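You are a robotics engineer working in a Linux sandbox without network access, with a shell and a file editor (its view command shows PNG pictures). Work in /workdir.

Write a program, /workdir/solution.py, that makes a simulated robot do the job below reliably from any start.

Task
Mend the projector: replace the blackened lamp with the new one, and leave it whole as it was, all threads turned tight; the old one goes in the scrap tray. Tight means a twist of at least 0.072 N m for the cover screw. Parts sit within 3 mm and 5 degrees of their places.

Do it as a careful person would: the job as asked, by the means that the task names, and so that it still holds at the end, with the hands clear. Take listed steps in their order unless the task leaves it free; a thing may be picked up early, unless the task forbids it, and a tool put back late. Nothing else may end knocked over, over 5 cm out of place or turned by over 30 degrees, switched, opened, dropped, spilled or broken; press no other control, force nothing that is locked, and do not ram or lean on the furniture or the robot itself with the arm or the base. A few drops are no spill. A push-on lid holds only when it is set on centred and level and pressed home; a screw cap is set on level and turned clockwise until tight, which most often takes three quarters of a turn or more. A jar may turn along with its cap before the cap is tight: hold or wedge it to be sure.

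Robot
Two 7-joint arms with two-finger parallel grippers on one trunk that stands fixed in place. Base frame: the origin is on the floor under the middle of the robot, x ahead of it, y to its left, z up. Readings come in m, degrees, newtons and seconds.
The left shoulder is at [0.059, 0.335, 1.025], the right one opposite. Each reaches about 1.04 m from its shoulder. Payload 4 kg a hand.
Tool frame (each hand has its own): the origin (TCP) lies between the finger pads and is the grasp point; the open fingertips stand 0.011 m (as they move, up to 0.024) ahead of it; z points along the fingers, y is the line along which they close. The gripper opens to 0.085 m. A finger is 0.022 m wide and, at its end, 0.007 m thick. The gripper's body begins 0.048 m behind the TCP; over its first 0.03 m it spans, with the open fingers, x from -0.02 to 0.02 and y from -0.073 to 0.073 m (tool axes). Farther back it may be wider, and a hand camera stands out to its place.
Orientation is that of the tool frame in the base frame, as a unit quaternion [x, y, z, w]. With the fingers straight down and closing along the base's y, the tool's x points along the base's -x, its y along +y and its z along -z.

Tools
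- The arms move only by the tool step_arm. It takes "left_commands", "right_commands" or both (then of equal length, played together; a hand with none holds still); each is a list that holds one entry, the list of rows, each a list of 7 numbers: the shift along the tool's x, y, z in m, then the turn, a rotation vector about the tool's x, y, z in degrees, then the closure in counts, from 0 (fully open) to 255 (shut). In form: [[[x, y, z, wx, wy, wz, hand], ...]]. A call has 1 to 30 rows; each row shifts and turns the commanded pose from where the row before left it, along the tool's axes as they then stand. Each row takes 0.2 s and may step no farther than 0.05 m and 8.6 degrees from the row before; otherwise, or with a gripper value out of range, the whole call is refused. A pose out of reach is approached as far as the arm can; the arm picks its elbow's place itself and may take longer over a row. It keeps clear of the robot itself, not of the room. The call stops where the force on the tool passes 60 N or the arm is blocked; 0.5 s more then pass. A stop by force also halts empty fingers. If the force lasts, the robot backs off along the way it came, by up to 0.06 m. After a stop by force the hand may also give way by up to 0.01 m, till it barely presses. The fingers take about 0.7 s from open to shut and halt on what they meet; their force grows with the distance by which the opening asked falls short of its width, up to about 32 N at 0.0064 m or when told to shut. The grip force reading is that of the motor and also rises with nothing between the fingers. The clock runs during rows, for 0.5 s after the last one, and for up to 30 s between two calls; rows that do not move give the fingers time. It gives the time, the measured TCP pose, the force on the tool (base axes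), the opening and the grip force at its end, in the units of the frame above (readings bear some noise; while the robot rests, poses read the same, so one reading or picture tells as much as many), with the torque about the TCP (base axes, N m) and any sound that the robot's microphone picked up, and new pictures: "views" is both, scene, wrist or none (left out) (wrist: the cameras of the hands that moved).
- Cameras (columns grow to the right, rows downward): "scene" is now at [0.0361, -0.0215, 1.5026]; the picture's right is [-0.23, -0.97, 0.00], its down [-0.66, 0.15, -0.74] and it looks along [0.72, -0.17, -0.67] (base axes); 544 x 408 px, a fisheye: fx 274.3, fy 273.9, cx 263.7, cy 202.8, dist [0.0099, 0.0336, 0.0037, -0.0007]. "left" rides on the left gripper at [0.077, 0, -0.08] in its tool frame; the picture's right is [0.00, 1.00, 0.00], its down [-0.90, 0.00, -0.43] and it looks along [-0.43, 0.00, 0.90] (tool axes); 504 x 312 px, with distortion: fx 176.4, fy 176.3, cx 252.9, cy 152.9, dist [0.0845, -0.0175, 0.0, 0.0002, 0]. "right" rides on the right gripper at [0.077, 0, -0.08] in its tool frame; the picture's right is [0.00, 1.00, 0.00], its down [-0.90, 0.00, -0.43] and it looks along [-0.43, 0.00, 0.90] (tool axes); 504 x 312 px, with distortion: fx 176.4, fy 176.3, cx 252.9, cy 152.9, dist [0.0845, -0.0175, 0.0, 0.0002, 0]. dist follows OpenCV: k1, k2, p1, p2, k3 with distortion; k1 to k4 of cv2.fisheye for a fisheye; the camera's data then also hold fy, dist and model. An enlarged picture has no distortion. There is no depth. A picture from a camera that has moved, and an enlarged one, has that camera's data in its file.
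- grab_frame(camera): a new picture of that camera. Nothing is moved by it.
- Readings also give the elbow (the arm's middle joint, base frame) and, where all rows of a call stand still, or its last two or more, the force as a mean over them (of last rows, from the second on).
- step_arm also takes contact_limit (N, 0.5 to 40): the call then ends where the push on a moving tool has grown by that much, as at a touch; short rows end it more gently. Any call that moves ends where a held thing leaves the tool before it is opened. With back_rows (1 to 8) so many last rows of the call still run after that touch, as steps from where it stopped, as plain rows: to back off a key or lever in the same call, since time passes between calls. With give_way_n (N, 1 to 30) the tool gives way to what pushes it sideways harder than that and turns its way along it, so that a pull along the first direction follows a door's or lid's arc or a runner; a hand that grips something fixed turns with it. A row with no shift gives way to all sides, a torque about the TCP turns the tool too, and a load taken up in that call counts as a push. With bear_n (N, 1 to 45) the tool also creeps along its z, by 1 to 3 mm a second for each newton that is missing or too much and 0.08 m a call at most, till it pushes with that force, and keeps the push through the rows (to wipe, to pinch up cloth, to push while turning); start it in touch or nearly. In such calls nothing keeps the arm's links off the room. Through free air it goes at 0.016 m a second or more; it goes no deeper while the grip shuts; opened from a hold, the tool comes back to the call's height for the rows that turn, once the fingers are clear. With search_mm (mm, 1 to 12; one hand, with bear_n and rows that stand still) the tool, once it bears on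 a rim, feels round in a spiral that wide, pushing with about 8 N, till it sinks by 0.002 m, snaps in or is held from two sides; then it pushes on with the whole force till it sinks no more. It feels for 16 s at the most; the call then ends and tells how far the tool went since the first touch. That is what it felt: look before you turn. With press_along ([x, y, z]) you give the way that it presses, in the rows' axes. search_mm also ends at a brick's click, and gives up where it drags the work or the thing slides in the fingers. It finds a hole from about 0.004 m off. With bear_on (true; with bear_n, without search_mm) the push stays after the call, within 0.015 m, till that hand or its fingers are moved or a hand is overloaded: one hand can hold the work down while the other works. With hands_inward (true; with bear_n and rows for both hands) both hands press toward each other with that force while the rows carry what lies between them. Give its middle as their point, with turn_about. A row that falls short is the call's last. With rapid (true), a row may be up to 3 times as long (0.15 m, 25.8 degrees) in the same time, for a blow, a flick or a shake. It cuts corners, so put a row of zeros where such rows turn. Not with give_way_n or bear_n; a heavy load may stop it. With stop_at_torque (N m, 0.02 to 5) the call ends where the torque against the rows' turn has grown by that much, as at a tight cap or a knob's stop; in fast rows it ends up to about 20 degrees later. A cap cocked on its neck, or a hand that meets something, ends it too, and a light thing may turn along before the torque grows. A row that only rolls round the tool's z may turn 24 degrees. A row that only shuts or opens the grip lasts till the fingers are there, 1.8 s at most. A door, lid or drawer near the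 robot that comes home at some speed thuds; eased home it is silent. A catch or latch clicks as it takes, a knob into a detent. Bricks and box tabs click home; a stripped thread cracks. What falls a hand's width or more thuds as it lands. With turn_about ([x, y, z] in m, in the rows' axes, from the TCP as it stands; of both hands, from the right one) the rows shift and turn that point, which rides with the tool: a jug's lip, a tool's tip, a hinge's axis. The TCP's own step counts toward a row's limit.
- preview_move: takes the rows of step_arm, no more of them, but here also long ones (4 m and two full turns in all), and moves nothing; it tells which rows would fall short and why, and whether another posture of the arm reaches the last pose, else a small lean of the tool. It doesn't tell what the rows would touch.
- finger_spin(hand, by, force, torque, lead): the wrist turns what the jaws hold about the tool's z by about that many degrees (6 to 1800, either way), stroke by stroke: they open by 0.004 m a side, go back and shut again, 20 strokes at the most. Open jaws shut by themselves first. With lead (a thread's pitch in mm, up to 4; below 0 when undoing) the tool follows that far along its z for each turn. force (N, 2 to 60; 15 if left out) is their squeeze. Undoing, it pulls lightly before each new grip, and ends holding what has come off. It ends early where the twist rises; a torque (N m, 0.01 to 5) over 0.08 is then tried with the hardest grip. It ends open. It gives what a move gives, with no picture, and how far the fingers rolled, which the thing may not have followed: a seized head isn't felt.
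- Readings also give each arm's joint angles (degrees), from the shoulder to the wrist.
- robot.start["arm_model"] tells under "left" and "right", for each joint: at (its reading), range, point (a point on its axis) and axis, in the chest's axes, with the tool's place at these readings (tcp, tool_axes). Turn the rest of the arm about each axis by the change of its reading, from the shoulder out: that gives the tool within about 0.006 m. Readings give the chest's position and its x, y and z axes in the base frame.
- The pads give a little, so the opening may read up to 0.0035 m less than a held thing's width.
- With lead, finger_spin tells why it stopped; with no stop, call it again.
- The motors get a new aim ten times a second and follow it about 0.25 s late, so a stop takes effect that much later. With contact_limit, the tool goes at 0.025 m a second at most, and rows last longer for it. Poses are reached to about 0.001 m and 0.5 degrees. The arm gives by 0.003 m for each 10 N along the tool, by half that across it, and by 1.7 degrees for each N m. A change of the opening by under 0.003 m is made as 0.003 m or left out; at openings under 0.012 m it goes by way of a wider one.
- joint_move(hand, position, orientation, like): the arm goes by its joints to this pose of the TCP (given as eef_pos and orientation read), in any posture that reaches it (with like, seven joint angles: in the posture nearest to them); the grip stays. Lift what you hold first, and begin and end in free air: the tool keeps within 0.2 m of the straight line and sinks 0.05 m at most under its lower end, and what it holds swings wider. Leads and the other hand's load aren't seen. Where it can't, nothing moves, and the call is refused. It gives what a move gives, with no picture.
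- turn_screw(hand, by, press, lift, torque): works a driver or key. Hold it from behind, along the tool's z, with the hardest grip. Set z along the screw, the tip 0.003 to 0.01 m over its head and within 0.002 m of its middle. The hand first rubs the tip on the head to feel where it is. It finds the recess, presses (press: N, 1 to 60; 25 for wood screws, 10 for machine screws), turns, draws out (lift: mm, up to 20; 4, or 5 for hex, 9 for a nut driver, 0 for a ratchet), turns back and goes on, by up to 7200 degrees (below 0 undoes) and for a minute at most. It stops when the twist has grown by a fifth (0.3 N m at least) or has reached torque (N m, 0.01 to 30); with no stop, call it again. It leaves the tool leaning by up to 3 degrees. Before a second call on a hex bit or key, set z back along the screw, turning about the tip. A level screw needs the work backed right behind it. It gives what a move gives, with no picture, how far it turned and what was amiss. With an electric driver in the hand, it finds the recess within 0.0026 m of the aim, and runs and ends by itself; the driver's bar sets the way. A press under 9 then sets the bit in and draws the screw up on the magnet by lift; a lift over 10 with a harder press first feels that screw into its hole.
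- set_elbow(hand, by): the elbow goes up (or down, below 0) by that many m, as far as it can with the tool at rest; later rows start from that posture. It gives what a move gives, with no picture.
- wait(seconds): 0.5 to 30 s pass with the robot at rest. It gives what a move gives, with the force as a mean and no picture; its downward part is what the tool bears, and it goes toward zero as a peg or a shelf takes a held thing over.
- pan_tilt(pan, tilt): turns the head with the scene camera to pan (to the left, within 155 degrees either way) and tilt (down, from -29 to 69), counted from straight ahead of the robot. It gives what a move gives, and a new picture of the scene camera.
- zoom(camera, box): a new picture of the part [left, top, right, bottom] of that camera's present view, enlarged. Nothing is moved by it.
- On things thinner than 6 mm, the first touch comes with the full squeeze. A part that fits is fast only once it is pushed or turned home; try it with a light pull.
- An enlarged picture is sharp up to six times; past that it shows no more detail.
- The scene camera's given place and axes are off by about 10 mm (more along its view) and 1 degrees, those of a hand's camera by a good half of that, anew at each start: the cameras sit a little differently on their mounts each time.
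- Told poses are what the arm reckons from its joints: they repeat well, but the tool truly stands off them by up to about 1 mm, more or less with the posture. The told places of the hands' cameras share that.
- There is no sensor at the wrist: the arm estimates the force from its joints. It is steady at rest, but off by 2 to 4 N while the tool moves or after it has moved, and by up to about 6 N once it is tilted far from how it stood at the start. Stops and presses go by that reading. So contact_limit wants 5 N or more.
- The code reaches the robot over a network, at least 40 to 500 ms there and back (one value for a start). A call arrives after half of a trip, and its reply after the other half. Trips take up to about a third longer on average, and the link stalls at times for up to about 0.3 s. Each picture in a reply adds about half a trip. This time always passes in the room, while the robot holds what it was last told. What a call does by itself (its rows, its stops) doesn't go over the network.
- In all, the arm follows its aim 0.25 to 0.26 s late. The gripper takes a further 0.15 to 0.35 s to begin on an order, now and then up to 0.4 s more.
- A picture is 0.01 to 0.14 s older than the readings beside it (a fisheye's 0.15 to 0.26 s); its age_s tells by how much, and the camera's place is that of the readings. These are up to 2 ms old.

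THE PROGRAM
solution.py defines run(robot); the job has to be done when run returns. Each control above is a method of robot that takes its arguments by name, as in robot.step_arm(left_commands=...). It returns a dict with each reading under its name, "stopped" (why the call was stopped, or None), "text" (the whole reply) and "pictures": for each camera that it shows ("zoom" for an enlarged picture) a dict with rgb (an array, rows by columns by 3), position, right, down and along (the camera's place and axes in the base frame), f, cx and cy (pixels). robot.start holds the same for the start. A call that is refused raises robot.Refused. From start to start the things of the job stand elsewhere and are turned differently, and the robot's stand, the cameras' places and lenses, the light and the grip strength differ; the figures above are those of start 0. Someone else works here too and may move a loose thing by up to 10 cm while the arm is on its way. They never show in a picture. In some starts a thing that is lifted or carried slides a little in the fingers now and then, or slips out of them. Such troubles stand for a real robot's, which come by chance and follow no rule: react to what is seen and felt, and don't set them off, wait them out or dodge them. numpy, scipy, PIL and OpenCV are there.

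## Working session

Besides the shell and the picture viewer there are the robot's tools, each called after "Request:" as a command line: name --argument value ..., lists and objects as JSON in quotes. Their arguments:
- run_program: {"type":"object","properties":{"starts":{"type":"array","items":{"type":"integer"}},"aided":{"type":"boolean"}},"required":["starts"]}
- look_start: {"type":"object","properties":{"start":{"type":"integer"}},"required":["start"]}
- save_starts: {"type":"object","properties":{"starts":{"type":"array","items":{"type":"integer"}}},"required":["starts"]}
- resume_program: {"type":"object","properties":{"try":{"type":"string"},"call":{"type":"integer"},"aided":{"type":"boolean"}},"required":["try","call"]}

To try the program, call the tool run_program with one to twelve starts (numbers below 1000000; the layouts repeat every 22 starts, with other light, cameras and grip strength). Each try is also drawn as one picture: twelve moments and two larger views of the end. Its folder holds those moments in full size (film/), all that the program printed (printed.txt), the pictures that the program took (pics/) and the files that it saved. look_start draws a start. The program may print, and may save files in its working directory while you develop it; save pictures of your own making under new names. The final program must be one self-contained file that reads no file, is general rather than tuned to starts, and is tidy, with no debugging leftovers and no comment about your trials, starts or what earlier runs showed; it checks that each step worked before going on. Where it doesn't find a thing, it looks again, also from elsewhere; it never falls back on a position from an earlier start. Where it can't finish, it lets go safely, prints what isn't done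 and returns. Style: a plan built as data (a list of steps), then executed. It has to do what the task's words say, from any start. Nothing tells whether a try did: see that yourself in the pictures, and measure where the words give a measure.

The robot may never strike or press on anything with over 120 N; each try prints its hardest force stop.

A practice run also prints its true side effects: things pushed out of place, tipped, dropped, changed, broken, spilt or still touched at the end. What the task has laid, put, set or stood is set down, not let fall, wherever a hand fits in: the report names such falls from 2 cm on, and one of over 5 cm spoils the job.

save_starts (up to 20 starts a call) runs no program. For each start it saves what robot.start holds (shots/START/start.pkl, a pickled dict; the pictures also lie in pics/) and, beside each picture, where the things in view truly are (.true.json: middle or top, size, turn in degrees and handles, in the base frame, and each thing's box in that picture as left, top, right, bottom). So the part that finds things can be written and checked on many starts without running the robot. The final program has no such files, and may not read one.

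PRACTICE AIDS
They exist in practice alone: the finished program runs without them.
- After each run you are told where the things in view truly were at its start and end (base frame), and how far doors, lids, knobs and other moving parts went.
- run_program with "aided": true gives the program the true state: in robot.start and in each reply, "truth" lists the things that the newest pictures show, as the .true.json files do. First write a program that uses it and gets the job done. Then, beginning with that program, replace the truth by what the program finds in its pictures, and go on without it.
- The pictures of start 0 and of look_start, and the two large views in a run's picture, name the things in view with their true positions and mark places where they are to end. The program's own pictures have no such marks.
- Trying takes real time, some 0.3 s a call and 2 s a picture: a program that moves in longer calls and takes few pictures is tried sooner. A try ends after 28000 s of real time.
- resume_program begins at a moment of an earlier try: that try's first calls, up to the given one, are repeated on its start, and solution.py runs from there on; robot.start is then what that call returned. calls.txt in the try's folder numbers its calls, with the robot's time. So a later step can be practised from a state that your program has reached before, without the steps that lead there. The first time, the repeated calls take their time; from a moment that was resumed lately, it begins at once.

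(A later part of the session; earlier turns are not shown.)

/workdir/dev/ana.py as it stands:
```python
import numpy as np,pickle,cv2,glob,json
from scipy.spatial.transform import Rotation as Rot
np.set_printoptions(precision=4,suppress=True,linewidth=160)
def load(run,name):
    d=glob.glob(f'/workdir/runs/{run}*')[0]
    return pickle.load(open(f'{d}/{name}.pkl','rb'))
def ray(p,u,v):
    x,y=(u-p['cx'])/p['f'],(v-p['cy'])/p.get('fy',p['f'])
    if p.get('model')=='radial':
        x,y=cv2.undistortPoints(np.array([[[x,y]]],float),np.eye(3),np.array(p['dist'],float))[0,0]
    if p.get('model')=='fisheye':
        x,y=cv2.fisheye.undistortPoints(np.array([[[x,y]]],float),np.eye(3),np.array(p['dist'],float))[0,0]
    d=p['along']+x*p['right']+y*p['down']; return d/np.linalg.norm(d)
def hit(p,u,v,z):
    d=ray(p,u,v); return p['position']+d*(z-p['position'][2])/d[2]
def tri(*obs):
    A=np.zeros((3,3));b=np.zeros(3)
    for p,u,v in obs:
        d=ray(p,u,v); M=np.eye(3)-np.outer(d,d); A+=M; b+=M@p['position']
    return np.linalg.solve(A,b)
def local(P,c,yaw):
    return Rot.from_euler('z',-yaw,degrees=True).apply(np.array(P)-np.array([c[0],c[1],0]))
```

View /workdir/pics/m.png

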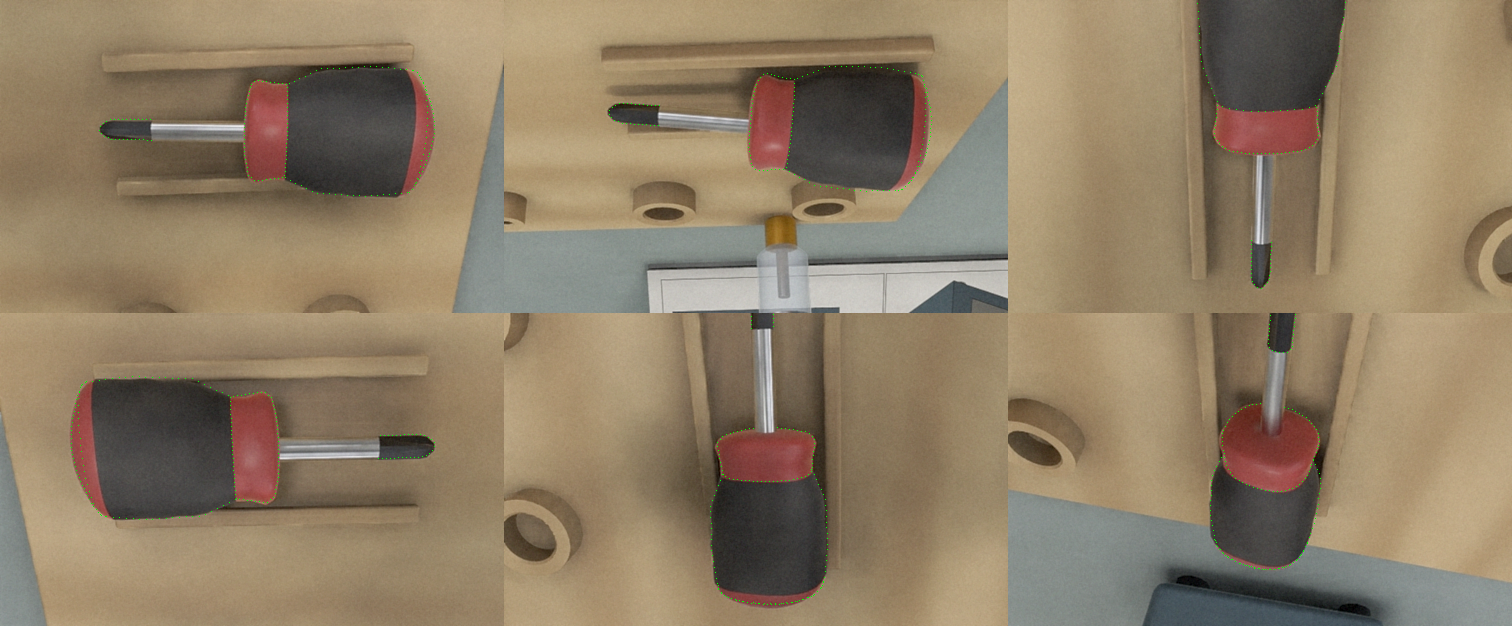

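```bash
cd /workdir && ls && ls src dev && cat src/00_head.py && cat src/10_parts.py && cat src/20_vision.py
```

```text
big.py
dev
last.sh
lay.py
mk.sh
mont.py
pics
runs
shots
solution.py
src
start0
dev:
ana.py
ba.py
base.py
cal0.npy
e1.py
e10.py
e11.py
e12.py
e13.py
e14.py
e15.py
e16.py
e17.py
e18.py
e19.py
e2.py
e20.py
e21.py
e3.py
e4.py
e5.py
e6.py
e7.py
e8.py
e9.py
fing.npz
fing.py
h1.py
h2.py
h3.py
kin.py
mod.py
off.py

src:
00_head.py
10_parts.py
20_vision.py
"""Replace the projector's blackened lamp with the new one.

Everything is found with the two hand cameras, by matching the outlines of the known parts.  The stubby
screwdriver breaks the cover screws loose and gives them their last, tight turn; the fingers spin them out and in.
While they are loose, the screws ride in the holes of the cover.

Lengths are in metres and angles in degrees.  A pose is a 4 x 4 matrix, in the base frame unless said otherwise.
"""
from collections import namedtuple
from itertools import product

import cv2
import numpy as np
from scipy.ndimage import map_coordinates
from scipy.spatial.transform import Rotation


class Trouble(Exception):
    """A step did not work."""


# ---------------------------------------------------------------------------------------------------- geometry

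X, Y, Z = np.eye(3)
MM = 0.001


def frame(position=(0, 0, 0), axes=np.eye(3)):
    pose = np.eye(4)
    pose[:3, :3], pose[:3, 3] = axes, position
    return pose


def turn(vector):
    """The pose that turns by a rotation vector."""
    return frame(axes=Rotation.from_rotvec(vector, degrees=True).as_matrix())


def turn_of(pose):
    return Rotation.from_matrix(pose[:3, :3]).as_rotvec(degrees=True)


def turned_about(pose, point, vector):
    return frame(point) @ turn(vector) @ frame(-np.asarray(point)) @ pose


def shifted(pose, by):
    return frame(by) @ pose


def inverse(pose):
    return np.linalg.inv(pose)


def apply(pose, points):
    return np.asarray(points) @ pose[:3, :3].T + pose[:3, 3]


def unit(vector):
    return vector / (np.linalg.norm(vector, axis=-1, keepdims=True) + 1e-12)


def distance(a, b):
    return float(np.linalg.norm(np.subtract(a, b)))


def angle_between(a, b):
    return np.degrees(np.arccos(np.clip(np.sum(unit(a) * unit(b), axis=-1), -1, 1)))


def swing_between(a, b):
    """The least rotation vector that takes direction a to direction b."""
    return unit(np.cross(a, b)) * angle_between(a, b)


def bearing(vector):
    return np.degrees(np.arctan2(vector[1], vector[0]))


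def wrapped(angle, period=360):
    return (angle + period / 2) % period - period / 2


def pointing(heading, tilt=0, roll=0):
    """A hand that points down, leans by tilt towards heading and is rolled; unrolled, its camera trails."""
    return frame(axes=Rotation.from_euler("ZYZ", [heading, 180 - tilt, roll], degrees=True).as_matrix())


# ---------------------------------------------------------------------------------------------------- the parts

Shape = namedtuple("Shape", "points tint")  # a convex body or patch, or a single edge with the tint on its right

# A tint is a mix of red, green and blue that is higher on a shape than round it.
DARK, LIGHT, RED, AMBER, STEEL = (-.33, -.33, -.33), (.33, .33, .33), (.8, -1, 0), (.4, 0, -.9), (1.3, 0, -1)
ANY, HIDES = None, ()  # any edge will do; the shape only hides others
FAINT_EDGE = 0.012


def lathe(profile, tint, at=(0, 0), squareness=2, flat=1):
    """A body round the z axis, from (height, radius) pairs in millimetres."""
    angles = np.linspace(0, 2 * np.pi, 32, endpoint=False)
    ring = np.stack([np.cos(angles), np.sin(angles)], axis=1)
    ring = ring / np.linalg.norm(ring, squareness, axis=1, keepdims=True) * [flat, 1]
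    return Shape(MM * np.vstack([np.c_[at + radius * ring, np.full(32, height)] for height, radius in profile]), tint)


def block(xs, ys, zs, tint=HIDES):
    """A box, from its limits in millimetres."""
    return Shape(MM * np.array(list(product(xs, ys, zs))), tint)


def middle_of(shapes):
    return np.mean([shape.points.mean(axis=0) for shape in shapes], axis=0)


# ---------------------------------------------------------------------------------------------------- vision

Match = namedtuple("Match", "pose score")


class View:
    """An undistorted picture, with the poses of its camera and of the hand that took it."""

    def __init__(self, picture, hand, mount):
        self.hand, self.camera = hand, hand @ mount
        self.eye, self.axes = self.camera[:3, 3], self.camera[:3, :3]
        self.f, self.centre = picture["f"], complex(picture["cx"], picture["cy"])
        self.rgb = picture["rgb"].astype(np.float32) / max(picture["rgb"].mean(), 1)
        self.slopes = {}

    def project(self, points):
        """Pixels as complex numbers: column + 1j * row."""
        local = (np.asarray(points) - self.eye) @ self.axes
        return self.f * (local[..., 0] + 1j * local[..., 1]) / np.maximum(local[..., 2], MM) + self.centre

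    def ray(self, pixel):
        offset = (pixel - self.centre) / self.f
        return unit(self.axes @ [offset.real, offset.imag, 1])

    def shows(self, pixels, margin=0):
        rows, columns = self.rgb.shape[:2]
        return ((pixels.real >= margin) & (pixels.real <= columns - 1 - margin)
                & (pixels.imag >= margin) & (pixels.imag <= rows - 1 - margin))

    def scale(self, point):
        """Pixels per metre at that point."""
        return self.f / max((point - self.eye) @ self.axes[:, 2], MM)

    def slope(self, tint, blur):
        """The way and steepness in which a tint falls off; for tint None, any change, with its angle doubled."""
        if (tint, blur) not in self.slopes:
            image = cv2.GaussianBlur(self.rgb if tint is None else self.rgb @ np.float32(tint), (0, 0), blur)
            fall = -(cv2.Sobel(image, -1, 1, 0) + 1j * cv2.Sobel(image, -1, 0, 1)) / 8
            if tint is None:
                square = (fall ** 2).mean(axis=2)
                fall = square / np.sqrt(np.abs(square) + 1e-12)
            self.slopes[tint, blur] = fall.astype(np.complex64)
        return self.slopes[tint, blur]

    def edges(self, tint, blur):
        """The slope, with all clear edges made equally steep."""
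        if (tint, -blur) not in self.slopes:
            fall = self.slope(tint, blur)
            self.slopes[tint, -blur] = fall / np.hypot(np.abs(fall), np.float32(FAINT_EDGE / blur))
        return self.slopes[tint, -blur]


def pick_up_pixels(image, pixels):
    return map_coordinates(image, [pixels.imag, pixels.real], order=1)


def outline(view, shapes, pose, spacing):
    """For each shape: its tint and points along its visible outline, with their pixels and outward normals."""
    eye_height = apply(inverse(pose), view.eye)[2]
    corners = [view.project(apply(pose, shape.points)) for shape in shapes]
    hulls = [cv2.convexHull(np.float32([c.real, c.imag]).T.copy(), returnPoints=False)[:, 0] for c in corners]
    found = []
    for shape, corner, hull in zip(shapes, corners, hulls):
        loop = np.array([0, 1]) if len(corner) == 2 else np.append(hull, hull[0])
        run = np.append(0, np.cumsum(np.abs(np.diff(corner[loop]))))
        count = int(np.clip(run[-1] / spacing, 3, 80))
        at = np.interp((np.arange(count) + 0.5) * run[-1] / count, run, np.arange(len(loop)))
        side = np.minimum(at.astype(int), len(loop) - 2)
        a, b, share = loop[side], loop[side + 1], (at - side)[:, None]
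        local = shape.points[a] * (1 - share) + shape.points[b] * share
        points = apply(pose, local)
        pixels = view.project(points)
        normals = -1j * np.exp(1j * np.angle(corner[b] - corner[a]))
        seen = np.full(count, shape.tint is not HIDES)
        for other, other_corner, other_hull in zip(shapes, corners, hulls):
            low, high = other.points[:, 2].min(), other.points[:, 2].max()
            if other is not shape and high > low and len(other_hull) > 2:
                ring = other_corner[other_hull]
                sides = np.exp(-1j * np.angle(np.roll(ring, -1) - ring))
                within = ((pixels[:, None] - ring) * sides).imag.min(axis=1) > 0.3
                between = ((np.minimum(local[:, 2], eye_height) < high - 1e-4)
                           & (np.maximum(local[:, 2], eye_height) > low + 1e-4))
                seen &= ~(within & between)
        if seen.any():
            found.append((shape.tint, points[seen], pixels[seen], normals[seen]))
    return found


def agreement(slope, normals, tint):
    return (slope * np.conj(normals if tint else normals ** 2)).real


def score(view, shapes, pose):
    """How well the picture's edges run along the outline: 0 by chance, 1 at best."""
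    votes = [agreement(pick_up_pixels(view.edges(tint, 1.2), pixels), normals, tint)[view.shows(pixels, 2)]
             for tint, _, pixels, normals in outline(view, shapes, pose, 3)]
    votes = np.concatenate(votes + [[]])
    return float(votes.sum() / max(len(votes), 25))


def slide(view, shapes, pose, reach, blur, normal=Z):
    """The best match that is found by shifting the pose up to reach, in a plane with that normal."""
    middle = apply(pose, middle_of(shapes))
    span = int(reach * view.scale(middle)) + 2
    rows, columns = view.rgb.shape[:2]
    votes, count = np.zeros((2 * span + 1, 2 * span + 1), np.float32), 0
    for tint, _, pixels, normals in outline(view, shapes, pose, 2.5 * blur):
        edges = view.edges(tint, blur)
        count += len(pixels)
        for pixel, weight in zip(np.round(pixels), np.conj(normals if tint else normals ** 2).astype(np.complex64)):
            top, left = int(pixel.imag) - span, int(pixel.real) - span
            r0, r1, c0, c1 = max(top, 0), min(top + 2 * span + 1, rows), max(left, 0), min(left + 2 * span + 1, columns)
            if r0 < r1 and c0 < c1:
                votes[r0 - top:r1 - top, c0 - left:c1 - left] += (edges[r0:r1, c0:c1] * weight).real
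    row, column = np.unravel_index(votes.argmax(), votes.shape)
    ray = view.ray(view.project(middle) + complex(column - span, row - span))
    moved = view.eye + ray * ((middle - view.eye) @ normal) / (ray @ normal)
    return Match(shifted(pose, moved - middle), float(votes.max()) / max(count, 1))


def fit(views, shapes, pose, slack, reaches=(6, 4, 3, 2, 1.5), pivot=None):
    """Draw the outline onto the nearest edges.  slack: how far the pose may shift along and turn about x, y, z."""
    slack = np.append(slack[:3], np.radians(slack[3:]))
    moved = np.zeros(6)
    for reach in reaches:
        about = apply(pose, middle_of(shapes)) if pivot is None else pivot
        steps = np.arange(-reach - 0.5, reach + 0.6, 0.5)
        levers, gaps = [np.zeros((0, 6))], [np.zeros(0)]
        for view in views:
            for tint, points, pixels, normals in outline(view, shapes, pose, 4):
                line = pixels[:, None] + steps * normals[:, None]
                steep = agreement(pick_up_pixels(view.slope(tint, 1.2), line), normals[:, None], tint)
                peak = steep[:, 1:-1].argmax(axis=1) + 1
                before, best, after = (steep[np.arange(len(peak)), peak + k] for k in (-1, 0, 1))
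                gap = steps[peak] + 0.25 * (before - after) / np.minimum(before - 2 * best + after, -1e-9)
                good = (best > FAINT_EDGE) & (best >= np.maximum(before, after)) & view.shows(pixels, reach + 2)
                offset = (pixels - view.centre) / view.f
                push = np.stack([normals.real, normals.imag, -(offset * np.conj(normals)).real], axis=1) @ view.axes.T
                push *= (view.f / np.maximum((points - view.eye) @ view.axes[:, 2], MM))[:, None]
                levers.append(np.hstack([push, np.cross(points - about, push)])[good] * slack)
                gaps.append(gap[good])
        levers, gaps, step = np.vstack(levers), np.concatenate(gaps), np.zeros(6)
        for _ in range(5):
            weights = 1 / (1 + (3 * (gaps - levers @ step) / reach) ** 2)
            step = np.linalg.solve((levers.T * weights) @ levers + np.eye(6), (levers.T * weights) @ gaps - moved)
        moved += step
        pose = shifted(turned_about(pose, about, np.degrees(step[3:] * slack[3:])), step[:3] * slack[:3])
    return Match(pose, float(np.mean([score(view, shapes, pose) for view in views])))


def locate(view, shapes, guesses, reach, slack, normal=Z):
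    """The best pose within reach of one of the guesses."""
    blur = float(np.clip(round(1.5 * MM * view.scale(guesses[0][:3, 3])), 1, 3))
    rough = sorted((slide(view, shapes, guess, reach, blur, normal) for guess in guesses), key=lambda m: -m.score)
    return max((fit([view], shapes, match.pose, slack) for match in rough[:3]), key=lambda m: m.score)
```

```bash
cd /workdir && cat dev/mod.py && cat dev/fing.py && cat dev/base.py && cat mk.sh last.sh
```

```text
import sys,glob,pickle; sys.path.insert(0,'/workdir/dev')
for f in sorted(glob.glob('/workdir/src/[012]*.py')): exec(compile(open(f).read(),f,'exec'))
from ana import load
from PIL import Image
np.set_printoptions(precision=4,suppress=True,linewidth=160)
a_=np.radians(25.5); NOM=frame([.077,0,-.08],np.array([[0,1,0],[-np.cos(a_),0,-np.sin(a_)],[-np.sin(a_),0,np.cos(a_)]]).T)
c_=np.load('/workdir/dev/cal0.npy'); M0=NOM@frame(c_[:3])@turn(np.degrees(c_[3:6]))
def VW(run,name,h='right'):
    p,L=load(run,name); A=np.stack([p['right'],p['down'],p['along']],1); A=Rotation.from_matrix(A).as_matrix()
    v=View(p,frame(L[h+'_eef_pos'],A@NOM[:3,:3].T),M0); v.raw=p['rgb']; return v
def draw(v,shapes,pose,k=1,im=None):
    if im is None: im=cv2.resize((255*(v.raw/255.)**.8).astype(np.uint8),None,fx=k,fy=k,interpolation=cv2.INTER_CUBIC)
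    for t,_,px,n in outline(v,shapes,pose,4):
        for u in px:
            if abs(u)<3000: cv2.circle(im,(int(round((u.real+.5)*k-.5)),int(round((u.imag+.5)*k-.5))),0 if k==1 else 1,(0,255,0),-1)
    return im
def mont(ims,n,name='m'):
    h=max(i.shape[0] for i in ims); w=max(i.shape[1] for i in ims); M=np.zeros((h*((len(ims)+n-1)//n),w*n,3),np.uint8)
    for i,im in enumerate(ims): M[h*(i//n):h*(i//n)+im.shape[0],w*(i%n):w*(i%n)+im.shape[1]]=im
    Image.fromarray(M).save(f'/workdir/pics/{name}.png')
def tri(*obs):
    A=np.zeros((3,3));b=np.zeros(3)
    for v,uv in obs:
        d=v.ray(complex(*uv)); M=np.eye(3)-np.outer(d,d); A+=M; b+=M@v.eye
    return np.linalg.solve(A,b)
def tune(make,g,views,pose,slack,steps=(.5,.25,.12,.06)):
    from scipy.optimize import minimize
    g=np.array(g,float)
    def sc(g,poses):
        t=0
        for v,P in zip(views,poses):
            for tint,_,px,n in outline(v,make(g),P,2):
                ok=v.shows(px,2); s=agreement(pick_up_pixels(v.slope(tint,1.2),px),n,tint)[ok]; t+=np.sqrt(np.maximum(s,0)).mean()*ok.sum()**.5 if ok.any() else 0
        return t
    for st in steps:
        pose=fit(views,make(g),pose,slack).pose; poses=[fit([v],make(g),pose,[.0003]*3+[0,0,0]).pose for v in views]; best=sc(g,poses)
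        for _ in range(2):
          for i in range(len(g)):
            for d in(st,-st):
                h=g.copy(); h[i]+=d; s=sc(h,poses)
                if s>best: best,g=s,h; break
    return g,pose
from off import *
import pickle
c0=np.r_[-.0022,.0026,.0016,0,.011,-.011,0,0,0,0]
seg=np.array([[9.8,-49.3,9.3,9.8,-43.7,9.3],[6,-42.5,11,-5,-42.5,11],[-11,-42.5,3,-11,-42.5,-24],[-11,-43.5,-26.3,-11,-46,-26.3],[7.06,-55.86,-22,7.06,-55.86,-11],[7.1,-68.5,-33.6,7.1,-62.4,-31.4],
 [11,-44,-23,11,-44,4],[11,-49,-26.3,11,-45,-26.3],[11,-50,-8,11,-50,-24],[9.66,-17,-47.8,9.66,-9,-47.8]]).reshape(-1,2,3)/1000
AX=[1,0,2,1,2,None,2,1,2,1]
vs=[]
for i in range(24):
    s=pickle.load(open(f'../shots/{i}/start.pkl','rb'))
    for h in('left','right'):
        p=dict(s['pictures'][h]); K=np.array([[p['f'],0,p['cx']],[0,p['fy'],p['cy']],[0,0,1]]); K2=np.array([[2*p['f'],0,504],[0,2*p['f'],0],[0,0,1]])
        m=cv2.initUndistortRectifyMap(K,p['dist'],None,K2,(1008,330),cv2.CV_32FC1); p.update(rgb=cv2.remap(p['rgb'],*m,cv2.INTER_CUBIC,borderMode=cv2.BORDER_REPLICATE),f=2*p['f'],cx=504,cy=0,position=T0.copy())
        w=V(p); w.A=MNT.copy(); vs.append(w)
for n in('f1','f2'): vs.append(VV('027',n,local=True))
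NP=[4,5,10,2,6,5,10,3,6,6]
def pts(seg):
    P=np.concatenate([a+np.linspace(0,1,n)[:,None]*(b-a) for (a,b),n in zip(seg,NP)]); T=np.concatenate([[b-a]*n for (a,b),n in zip(seg,NP)])
    return np.r_[P,P*[1,-1,1]],np.r_[T,-T*[1,-1,1]]
full=lambda x:np.r_[x[:6],0,0,0,0]
def observe(w,x,seg,rng):
    P,T=pts(seg); uv=w.proj(P,full(x)); t=w.proj(P+T*.01,full(x))-uv; n=np.stack([t[:,1],-t[:,0]],1); n/=np.linalg.norm(n,axis=1)[:,None]
    off,st=snap(w.lum,uv,n,rng,1); return uv+off[:,None]*n,n,st>2
def rs(w,x,P,o): return (((w.proj(P,full(x))-o[0])*o[1]).sum(1)+x[6])*o[2]
PR=np.r_[.003,.003,.006,[.007]*3,.5]
X=np.zeros((len(vs),7))
for k,w in enumerate(vs):
    for rng in(36,30,20,12,6,4):
        o=observe(w,X[k],seg,rng)
        if rng>10: o=(o[0],o[1],o[2]&np.tile(np.repeat(np.arange(10)<6,NP),2))
        0; P=pts(seg)[0]; X[k]=least_squares(lambda x:np.r_[rs(w,x,P,o),x/PR],X[k],loss='cauchy',f_scale=rng/6,x_scale=PR).x
X[-1]=X[-2]=np.r_[c0[:6],0]; seg0=seg.copy()
from scipy.sparse import lil_matrix
for rng in(5,4,3):
    O=[observe(w,x,seg,rng) for w,x in zip(vs,X)]; m=len(O[0][2])+7; nv=len(vs)
    def res(z):
        sg=z[:seg.size].reshape(seg.shape); XX=z[seg.size:].reshape(-1,7).copy(); XX[-1]=XX[-2]; P=pts(sg)[0]
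        hard=[sg[1,0,1]+.0425,sg[2,0,1]+.0425,sg[1,0,2]-.011,sg[2,0,0]+sg[6,0,0],sg[6,0,0]-sg[7,0,0],sg[6,0,0]-sg[8,0,0],sg[2,0,0]-sg[3,0,0]]
        for i,a in enumerate(AX):
            dd=seg0[i,1]-seg0[i,0]; dd/=np.linalg.norm(dd); hard+=list((sg[i]-seg0[i])@dd*.1)
            if a is not None: hard+=[(sg[i,1]-sg[i,0])[j] for j in range(3) if j!=a]
            else: hard+=[(sg[i,1]-sg[i,0])[0]] if i!=6 else []
        return np.r_[np.concatenate([np.r_[rs(w,x,P,o),.3*x/PR] for w,x,o in zip(vs,XX,O)]),(sg-seg0).ravel()/.03,np.array(hard)/.00005]
    z=np.r_[seg.ravel(),X.ravel()]
    for _ in range(6):
        r=res(z); J=np.zeros((len(r),len(z)))
        for j in range(seg.size): d=z.copy(); d[j]+=1e-6; J[:,j]=(res(d)-r)/1e-6
        for j in range(7):
            d=z.copy(); d[seg.size+j::7]+=1e-6; g=(res(d)-r)/1e-6
            for k in range(nv): J[k*m:(k+1)*m,seg.size+7*min(k,nv-2)+j]=g[k*m:(k+1)*m]
        wt=1/(1+(r/.4)**2); wt[nv*m:]=1
        for k in range(nv): wt[(k+1)*m-7:(k+1)*m]=1
        z=z-np.linalg.solve((J.T*wt)@J+1e-3*np.eye(len(z)),(J.T*wt)@r)
    seg=z[:seg.size].reshape(seg.shape); X=z[seg.size:].reshape(-1,7); X[-1]=X[-2]
    print('med',np.median(np.abs(r[:nv*m][r[:nv*m]!=0])))
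print((seg*1000).round(2).reshape(-1,6)); k=np.r_[[1000]*3,[57.3]*3,1]
print('mean',X.mean(0)*k,'std',X.std(0)*k); print('start0 raw',X[1]*k,'zoom',X[-1]*k)
print([int(o[2].sum()) for o in O]); print([round(float(np.median(np.abs(r[i*m:(i+1)*m-7]))),2) for i in range(nv)])
np.savez('fing.npz',seg=seg,X=X)
mont([overlay(vs[i],vs[i].proj(pts(seg)[0],full(X[i]))) for i in(0,7,20)],1)
import numpy as np, pickle, cv2
from PIL import Image
from scipy.spatial.transform import Rotation as Rot
np.set_printoptions(precision=4,suppress=True,linewidth=160)
def down(yaw,tilt=0,tdir=0):
    R=Rot.from_euler('z',yaw,degrees=True)*Rot.from_quat([0,1,0,0])
    ax=np.array([np.sin(np.radians(tdir)),-np.cos(np.radians(tdir)),0])
    return Rot.from_rotvec(ax*np.radians(tilt))*R
class D:
    def __init__(s,robot):
        s.r=robot; s.last=dict(robot.start); s.grip={'left':0,'right':0}; s.n=0; s.cmd={}
        s.sync('left'); s.sync('right')
    def sync(s,h): s.cmd[h]=s.pose(h)
    def upd(s,r):
        s.last.update(r); return r
    def pose(s,h): return np.array(s.last[h+'_eef_pos']),Rot.from_quat(s.last[h+'_orientation'])
    def rows(s,h,p1,R1,step=0.04,ang=8):
        p0,R0=s.cmd[h]
        if R1 is None: R1=R0
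        rv=(R0.inv()*R1).as_rotvec(degrees=True); d=np.array(p1)-p0
        n=int(max(1,np.ceil(np.linalg.norm(d)/step),np.ceil(np.linalg.norm(rv)/ang)))
        out=[]
        for i in range(n):
            Ri=R0*Rot.from_rotvec(rv*i/n,degrees=True)
            out.append([*map(float,Ri.inv().apply(d/n)),*map(float,rv/n),s.grip[h]])
        return out
    def step(s,h,rows,**k):
        r=s.upd(s.r.step_arm(**{h+'_commands':[rows]},**k))
        p,R=s.cmd[h]
        a=np.array(k.get('turn_about',[0,0,0.])); p=p+R.apply(a)
        for row in rows:
            p=p+R.apply(row[:3]); R=R*Rot.from_rotvec(row[3:6],degrees=True)
        p=p-R.apply(a)
        s.cmd[h]=(p,R)
        if r['stopped'] or set(k)&{'bear_n','give_way_n'}: s.sync(h)
        return r
    def spin(s,h,**k):
        r=s.upd(s.r.finger_spin(hand=h,**k)); s.sync(h); s.show(h,'spin %s'%k); return r
    def rel(s,h,dp,**k): return s.move(h,s.cmd[h][0]+np.array(dp),None,**k)
    def wait(s,h,t=0.5): s.upd(s.r.wait(seconds=t)); s.show(h,'wait')
    def move(s,h,p,R=None,step=0.04,ang=8,**k):
        rows=s.rows(h,p,R,step,ang)
        for i in range(0,len(rows),30): r=s.step(h,rows[i:i+30],**k)
        s.show(h,'move',p); return r
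    def show(s,h,tag,p=None):
        L=s.last
        print(tag,h,'t',L['t'],'pos',L[h+'_eef_pos'],'' if p is None else 'err %s'%(1000*(np.array(L[h+'_eef_pos'])-p)).round(1),'F',L[h+'_contact_force'],'T',L[h+'_ft_torque'],'w',L[h+'_gripper_width'],'g',L[h+'_grip_force'],'j7',L[h+'_joint angles'][-1],'STOP %s'%L['stopped'][:90] if L['stopped'] else '',extra(L))
    def setgrip(s,h,c,**k):
        s.grip[h]=c; r=s.step(h,[[0,0,0,0,0,0,c]],**k); s.show(h,'grip %s'%c); return r
    def keep(s,name,pic):
        Image.fromarray(pic['rgb']).save(name+'.png')
        pickle.dump((pic,{k:v for k,v in s.last.items() if k!='pictures'}),open(name+'.pkl','wb'))
    def shot(s,cam,name):
        r=s.r.grab_frame(camera=cam); s.last['truth']=r.get('truth'); s.keep(name,r['pictures'][cam]); s.pic=r['pictures'][cam]; return s.pic
    def zoom(s,cam,name,box):
        r=s.r.zoom(camera=cam,box=[int(b) for b in box]); s.keep(name,r['pictures']['zoom']); return r['pictures']['zoom']
    def zoomat(s,cam,name,P,half=42):
        if cam=='scene':
            pic=s.shot(cam,name+'_full')
        else:
            p,R=s.pose(cam); pic=dict(position=p+R.apply([.077,0,-.08]),right=R.apply([0,1,0]),down=R.apply([-.9026,0,-.4305]),along=R.apply([-.4305,0,.9026]),f=176.4,cx=252.,cy=155.,model='x')
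        u,v=proj(pic,P); W,H=(544,408) if cam=='scene' else (504,312)
        u=np.clip(u,half,W-half); v=np.clip(v,half,H-half)
        return s.zoom(cam,name,[u-half,v-half,u+half,v+half])
def extra(L):
    return ' | '.join(l for l in L['text'].split('\n') if not l.startswith(('left_','right_','t:','chest','head','right joints','left joints','stopped')))
def proj(pic,P):
    d=np.array(P)-pic['position']; x,y,z=d@pic['right'],d@pic['down'],d@pic['along']
    x,y=x/z,y/z
    if pic.get('model')=='fisheye':
        r=np.hypot(x,y); t=np.arctan(r); k=pic['dist']; f=t*(1+k[0]*t**2+k[1]*t**4+k[2]*t**6+k[3]*t**8)/r; x,y=x*f,y*f
    return pic['f']*x+pic['cx'],pic['f']*y+pic['cy']
def tr(d,*names):
    for t in d.last.get('truth') or []:
        if any(n in t['name'] for n in names): print('    ',t['name'],t.get('centre'),t.get('size'),t.get('yaw'),t.get('tilt'),t.get('foot_top_z'))
import builtins
def print(*a,**k):
    with open('log.txt','a') as f: builtins.print(*a,**k,file=f)
#!/bin/bash
cat dev/base.py "$@" > solution.py
#!/bin/bash
ls -d /workdir/runs/* | sort | tail -${1:-1}
```

```bash
cd /workdir && cat dev/ana.py dev/kin.py dev/h2.py dev/h3.py; ls runs; ls runs/027* | head -30; ls shots/0 shots/0/pics; cat shots/0/pics/*scene*.true.json
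```

```text
import numpy as np,pickle,cv2,glob,json
from scipy.spatial.transform import Rotation as Rot
np.set_printoptions(precision=4,suppress=True,linewidth=160)
def load(run,name):
    d=glob.glob(f'/workdir/runs/{run}*')[0]
    return pickle.load(open(f'{d}/{name}.pkl','rb'))
def ray(p,u,v):
    x,y=(u-p['cx'])/p['f'],(v-p['cy'])/p.get('fy',p['f'])
    if p.get('model')=='radial':
        x,y=cv2.undistortPoints(np.array([[[x,y]]],float),np.eye(3),np.array(p['dist'],float))[0,0]
    if p.get('model')=='fisheye':
        x,y=cv2.fisheye.undistortPoints(np.array([[[x,y]]],float),np.eye(3),np.array(p['dist'],float))[0,0]
    d=p['along']+x*p['right']+y*p['down']; return d/np.linalg.norm(d)
def hit(p,u,v,z):
    d=ray(p,u,v); return p['position']+d*(z-p['position'][2])/d[2]
def tri(*obs):
    A=np.zeros((3,3));b=np.zeros(3)
    for p,u,v in obs:
        d=ray(p,u,v); M=np.eye(3)-np.outer(d,d); A+=M; b+=M@p['position']
    return np.linalg.solve(A,b)
def local(P,c,yaw):
    return Rot.from_euler('z',-yaw,degrees=True).apply(np.array(P)-np.array([c[0],c[1],0]))
def skew(v):
    return np.array([[0,-v[2],v[1]],[v[2],0,-v[0]],[-v[1],v[0],0.]])
class Kin:
    def __init__(s,start,h):
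        m=start['arm_model'][h]; s.at=np.array(m['at']); s.lo,s.hi=np.array(m['range']).T
        C=np.array(start['chest axes']).T; c=np.array(start['chest position'])
        s.pt=np.array(m['point'])@C.T+c; s.ax=np.array(m['axis'])@C.T; s.ax/=np.linalg.norm(s.ax,axis=1)[:,None]
        s.tcp=C@m['tcp']+c; s.R0=Rot.from_matrix(C@np.array(m['tool_axes']).T).as_matrix()
        s.K=[skew(a) for a in s.ax]
    def fk(s,q):
        q=np.atleast_2d(q); a=np.radians(q-s.at); n=len(q)
        R=np.tile(np.eye(3),(n,1,1)); t=np.zeros((n,3)); P=[];A=[]
        for i in range(7):
            P.append(R@s.pt[i]+t); A.append(R@s.ax[i])
            Ri=np.eye(3)+np.sin(a[:,i,None,None])*s.K[i]+(1-np.cos(a[:,i,None,None]))*(s.K[i]@s.K[i])
            R=R@Ri; t=P[-1]-R@s.pt[i]
        return R@s.tcp+t,R@s.R0,np.stack(P,1),np.stack(A,1)
    def ik(s,p,R,q,it=60):
        q=np.atleast_2d(q).astype(float).copy()
        for _ in range(it):
            pp,RR,P,A=s.fk(q)
            e=np.c_[p-pp,0.3*Rot.from_matrix(R@RR.transpose(0,2,1)).as_rotvec()]
            J=np.concatenate([np.cross(A,pp[:,None]-P),0.3*A],2).transpose(0,2,1)
            dq=np.degrees((J.transpose(0,2,1)@np.linalg.solve(J@J.transpose(0,2,1)+1e-3*np.eye(6),e[...,None]))[...,0])
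            dq*=np.minimum(1,20/(np.abs(dq).max(1,keepdims=True)+1e-9))
            q=np.clip(q+dq,s.lo+3,s.hi-3)
        return q,np.linalg.norm(e,axis=1)
TIP=np.array([0.0692,0,0.0448])
def jm(d,h,p,R,like):
    d.upd(d.r.joint_move(hand=h,position=list(map(float,p)),orientation=list(map(float,R.as_quat())),like=list(map(float,like)))); d.sync(h); d.show(h,'jm',p); print(d.last[h+'_joint angles'])
def tipto(d,h,P,yaw,**k):
    R=down(yaw,68,yaw); return d.move(h,np.array(P)-R.apply(TIP),R,**k)
def swing(d,h,deg,per=4,**k):
    n=int(np.ceil(abs(deg)/per)); w=d.cmd[h][1].inv().apply([0,0,deg/n])
    return d.step(h,[[0,0,0,*map(float,w),d.grip[h]]]*n,turn_about=list(map(float,TIP)),**k)
def st(d,h,S,tag=''):
    d.shot(h,'f'); p,R=d.pose(h); z=R.apply([0,0,1]); L=d.last
    o=[(t['centre'],t['yaw'],t['tilt']) for t in L['truth'] if (t['name']=='cover screw' and np.hypot(*(np.array(t['centre'])-S)[:2])<0.01) or 'stubby' in t['name'] or t['name']=='projector']
    print(tag,L['t'],'hd %.1f'%np.degrees(np.arctan2(z[1],z[0])),(1000*(p+R.apply(TIP)-S)).round(1),L[h+'_contact_force'],L[h+'_ft_torque'],L[h+'_gripper_width'],o,L['stopped'] and L['stopped'][:60] or '',extra(L)[:100])
def tool(h,t=0,r=0): return Rot.from_euler('ZYZ',[h,180-t,r],degrees=True)
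def look(d,h,P,R,dist,name,size,ang=12):
    dr=R.apply([-np.sin(np.radians(ang)),0,np.cos(np.radians(ang))]); p=np.array(P)-dist*dr-R.apply([.077,0,-.08])
    d.move(h,p,R); d.wait(h,0.5)
    half=max(26,176*size/dist)
    p,R=d.pose(h); pic=dict(position=p+R.apply([.077,0,-.08]),right=R.apply([0,1,0]),down=R.apply([-.9026,0,-.4305]),along=R.apply([-.4305,0,.9026]),f=176.4,cx=252.,cy=155.,model='x')
    u,v=proj(pic,P); v=max(v,half)
    d.zoom(h,name,[u-1.615*half,v-half,u+1.615*half,v+half])
003_start0
004_start0
005_start0
006_start0
007_start0
008_start0
009_start0
010_start0
011_start0
012_start0
013_start0
014_start0
015_start0
016_start0
017_start0
018_start110
018_start132
018_start154
018_start176
018_start22
018_start44
018_start66
018_start88
019_start176
020_start0
021_start0
022_start0
023_start0
024_start0
025_start0
026_start12
026_start15
026_start30
026_start4
026_start5
026_start52
026_start7
026_start8
027_start0
b0.pkl
b0.png
c0.pkl
c0.png
c1.pkl
c1.png
c2.pkl
c2.png
c3.pkl
c3.png
c4.pkl
c4.png
c5.pkl
c5.png
c6.pkl
c6.png
c7.pkl
c7.png
c8.pkl
c8.png
c9.pkl
c9.png
calls.txt
d0.pkl
d0.png
d1.pkl
d1.png
d2.pkl
d2.png
d3.pkl
shots/0:
pics
start.pkl

shots/0/pics:
000_left.json
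000_left.png
000_left.true.json
000_right.json
000_right.png
000_right.true.json
000_scene.json
000_scene.png
000_scene.true.json
{"time_s": 0.0, "things": [{"name": "projector", "centre": [0.638, 0.055, 0.81], "size": [0.239, 0.12, 0.14], "yaw": -82.0, "tilt": 0, "foot_top_z": [0.74, 0.88], "box": [160, 221, 238, 274]}, {"name": "lamp", "centre": [0.787, -0.163, 0.776], "size": [0.025, 0.025, 0.057], "yaw": 168.0, "tilt": 0, "foot_top_z": [0.748, 0.805]}, {"name": "lamp cover", "centre": [0.646, -0.004, 0.843], "size": [0.1, 0.054, 0.082], "yaw": -82.0, "tilt": 0, "foot_top_z": [0.802, 0.883], "box": [197, 215, 232, 251]}, {"name": "cover screw", "centre": [0.666, -0.038, 0.882], "size": [0.009, 0.009, 0.01], "yaw": -82.0, "tilt": 0, "foot_top_z": [0.877, 0.887]}, {"name": "cover screw", "centre": [0.626, 0.03, 0.882], "size": [0.009, 0.009, 0.01], "yaw": -82.0, "tilt": 0, "foot_top_z": [0.877, 0.887]}, {"name": "scrap tray", "top": [0.707, 0.282, 0.744], "size": [0.13, 0.09], "yaw": -72.0}, {"name": "scrap tray", "centre": [0.707, 0.282, 0.752], "size": [0.14, 0.1, 0.025], "yaw": -72.0, "tilt": 0, "foot_top_z": [0.74, 0.765], "box": [121, 229, 162, 266]}, {"name": "stubby screwdriver", "centre": [0.673, -0.19, 0.764], "size": [0.095, 0.036, 0.033], "yaw": -84.0, "tilt": 0, "foot_top_z": [0.748, 0.781], "handles": [[0.67, -0.164, 0.764]], "box": [255, 231, 280, 241]}, {"name": "projector board", "centre": [0.675, -0.25, 0.75], "size": [0.27, 0.26, 0.02], "yaw": -84.0, "tilt": 0, "foot_top_z": [0.74, 0.76], "box": [239, 208, 331, 272]}]}
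```

```bash
cd /workdir && python3 mont.py 3 runs/027_start0/l0.png runs/027_start0/l1.png runs/027_start0/l2.png runs/027_start0/l3.png runs/027_start0/l4.png runs/027_start0/b0.png runs/027_start0/p0.png runs/027_start0/p1.png runs/027_start0/p2.png runs/011_start0/a4.png runs/011_start0/a5.png runs/012_start0/a4.png; cat mont.py; ls runs/011_start0 runs/012_start0 runs/013_start0
```

```text
import sys
from PIL import Image, ImageDraw
fs=sys.argv[2:]; n=int(sys.argv[1])
ims=[Image.open(f).convert('RGB') for f in fs]
w=max(i.width for i in ims); h=max(i.height for i in ims)
M=Image.new('RGB',(w*n,h*((len(ims)+n-1)//n)))
for i,im in enumerate(ims):
    M.paste(im,((i%n)*w,(i//n)*h)); ImageDraw.Draw(M).text(((i%n)*w+3,(i//n)*h+3),fs[i].split('/')[-1],fill=(255,255,0))
M.save('/workdir/pics/m.png')
runs/011_start0:
a0.pkl
a0.png
a1.pkl
a1.png
a1_full.pkl
a1_full.png
a2.pkl
a2.png
a3.pkl
a3.png
a4.pkl
a4.png
a5.pkl
a5.png
a6.pkl
a6.png
a6_full.pkl
a6_full.png
calls.txt
film
film.png
log.txt
pics
printed.txt
solution.py

runs/012_start0:
a0.pkl
a0.png
a1.pkl
a1.png
a1_full.pkl
a1_full.png
a3.pkl
a3.png
a4.pkl
a4.png
a5.pkl
a5.png
a6.pkl
a6.png
a6_full.pkl
a6_full.png
calls.txt
film
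film.png
log.txt
pics
printed.txt
solution.py

runs/013_start0:
a0.pkl
a0.png
a1.pkl
a1.png
a2.pkl
a2.png
a2_full.pkl
a2_full.png
a3.pkl
a3.png
calls.txt
f.pkl
f.png
film
film.png
log.txt
pics
printed.txt
solution.py
```

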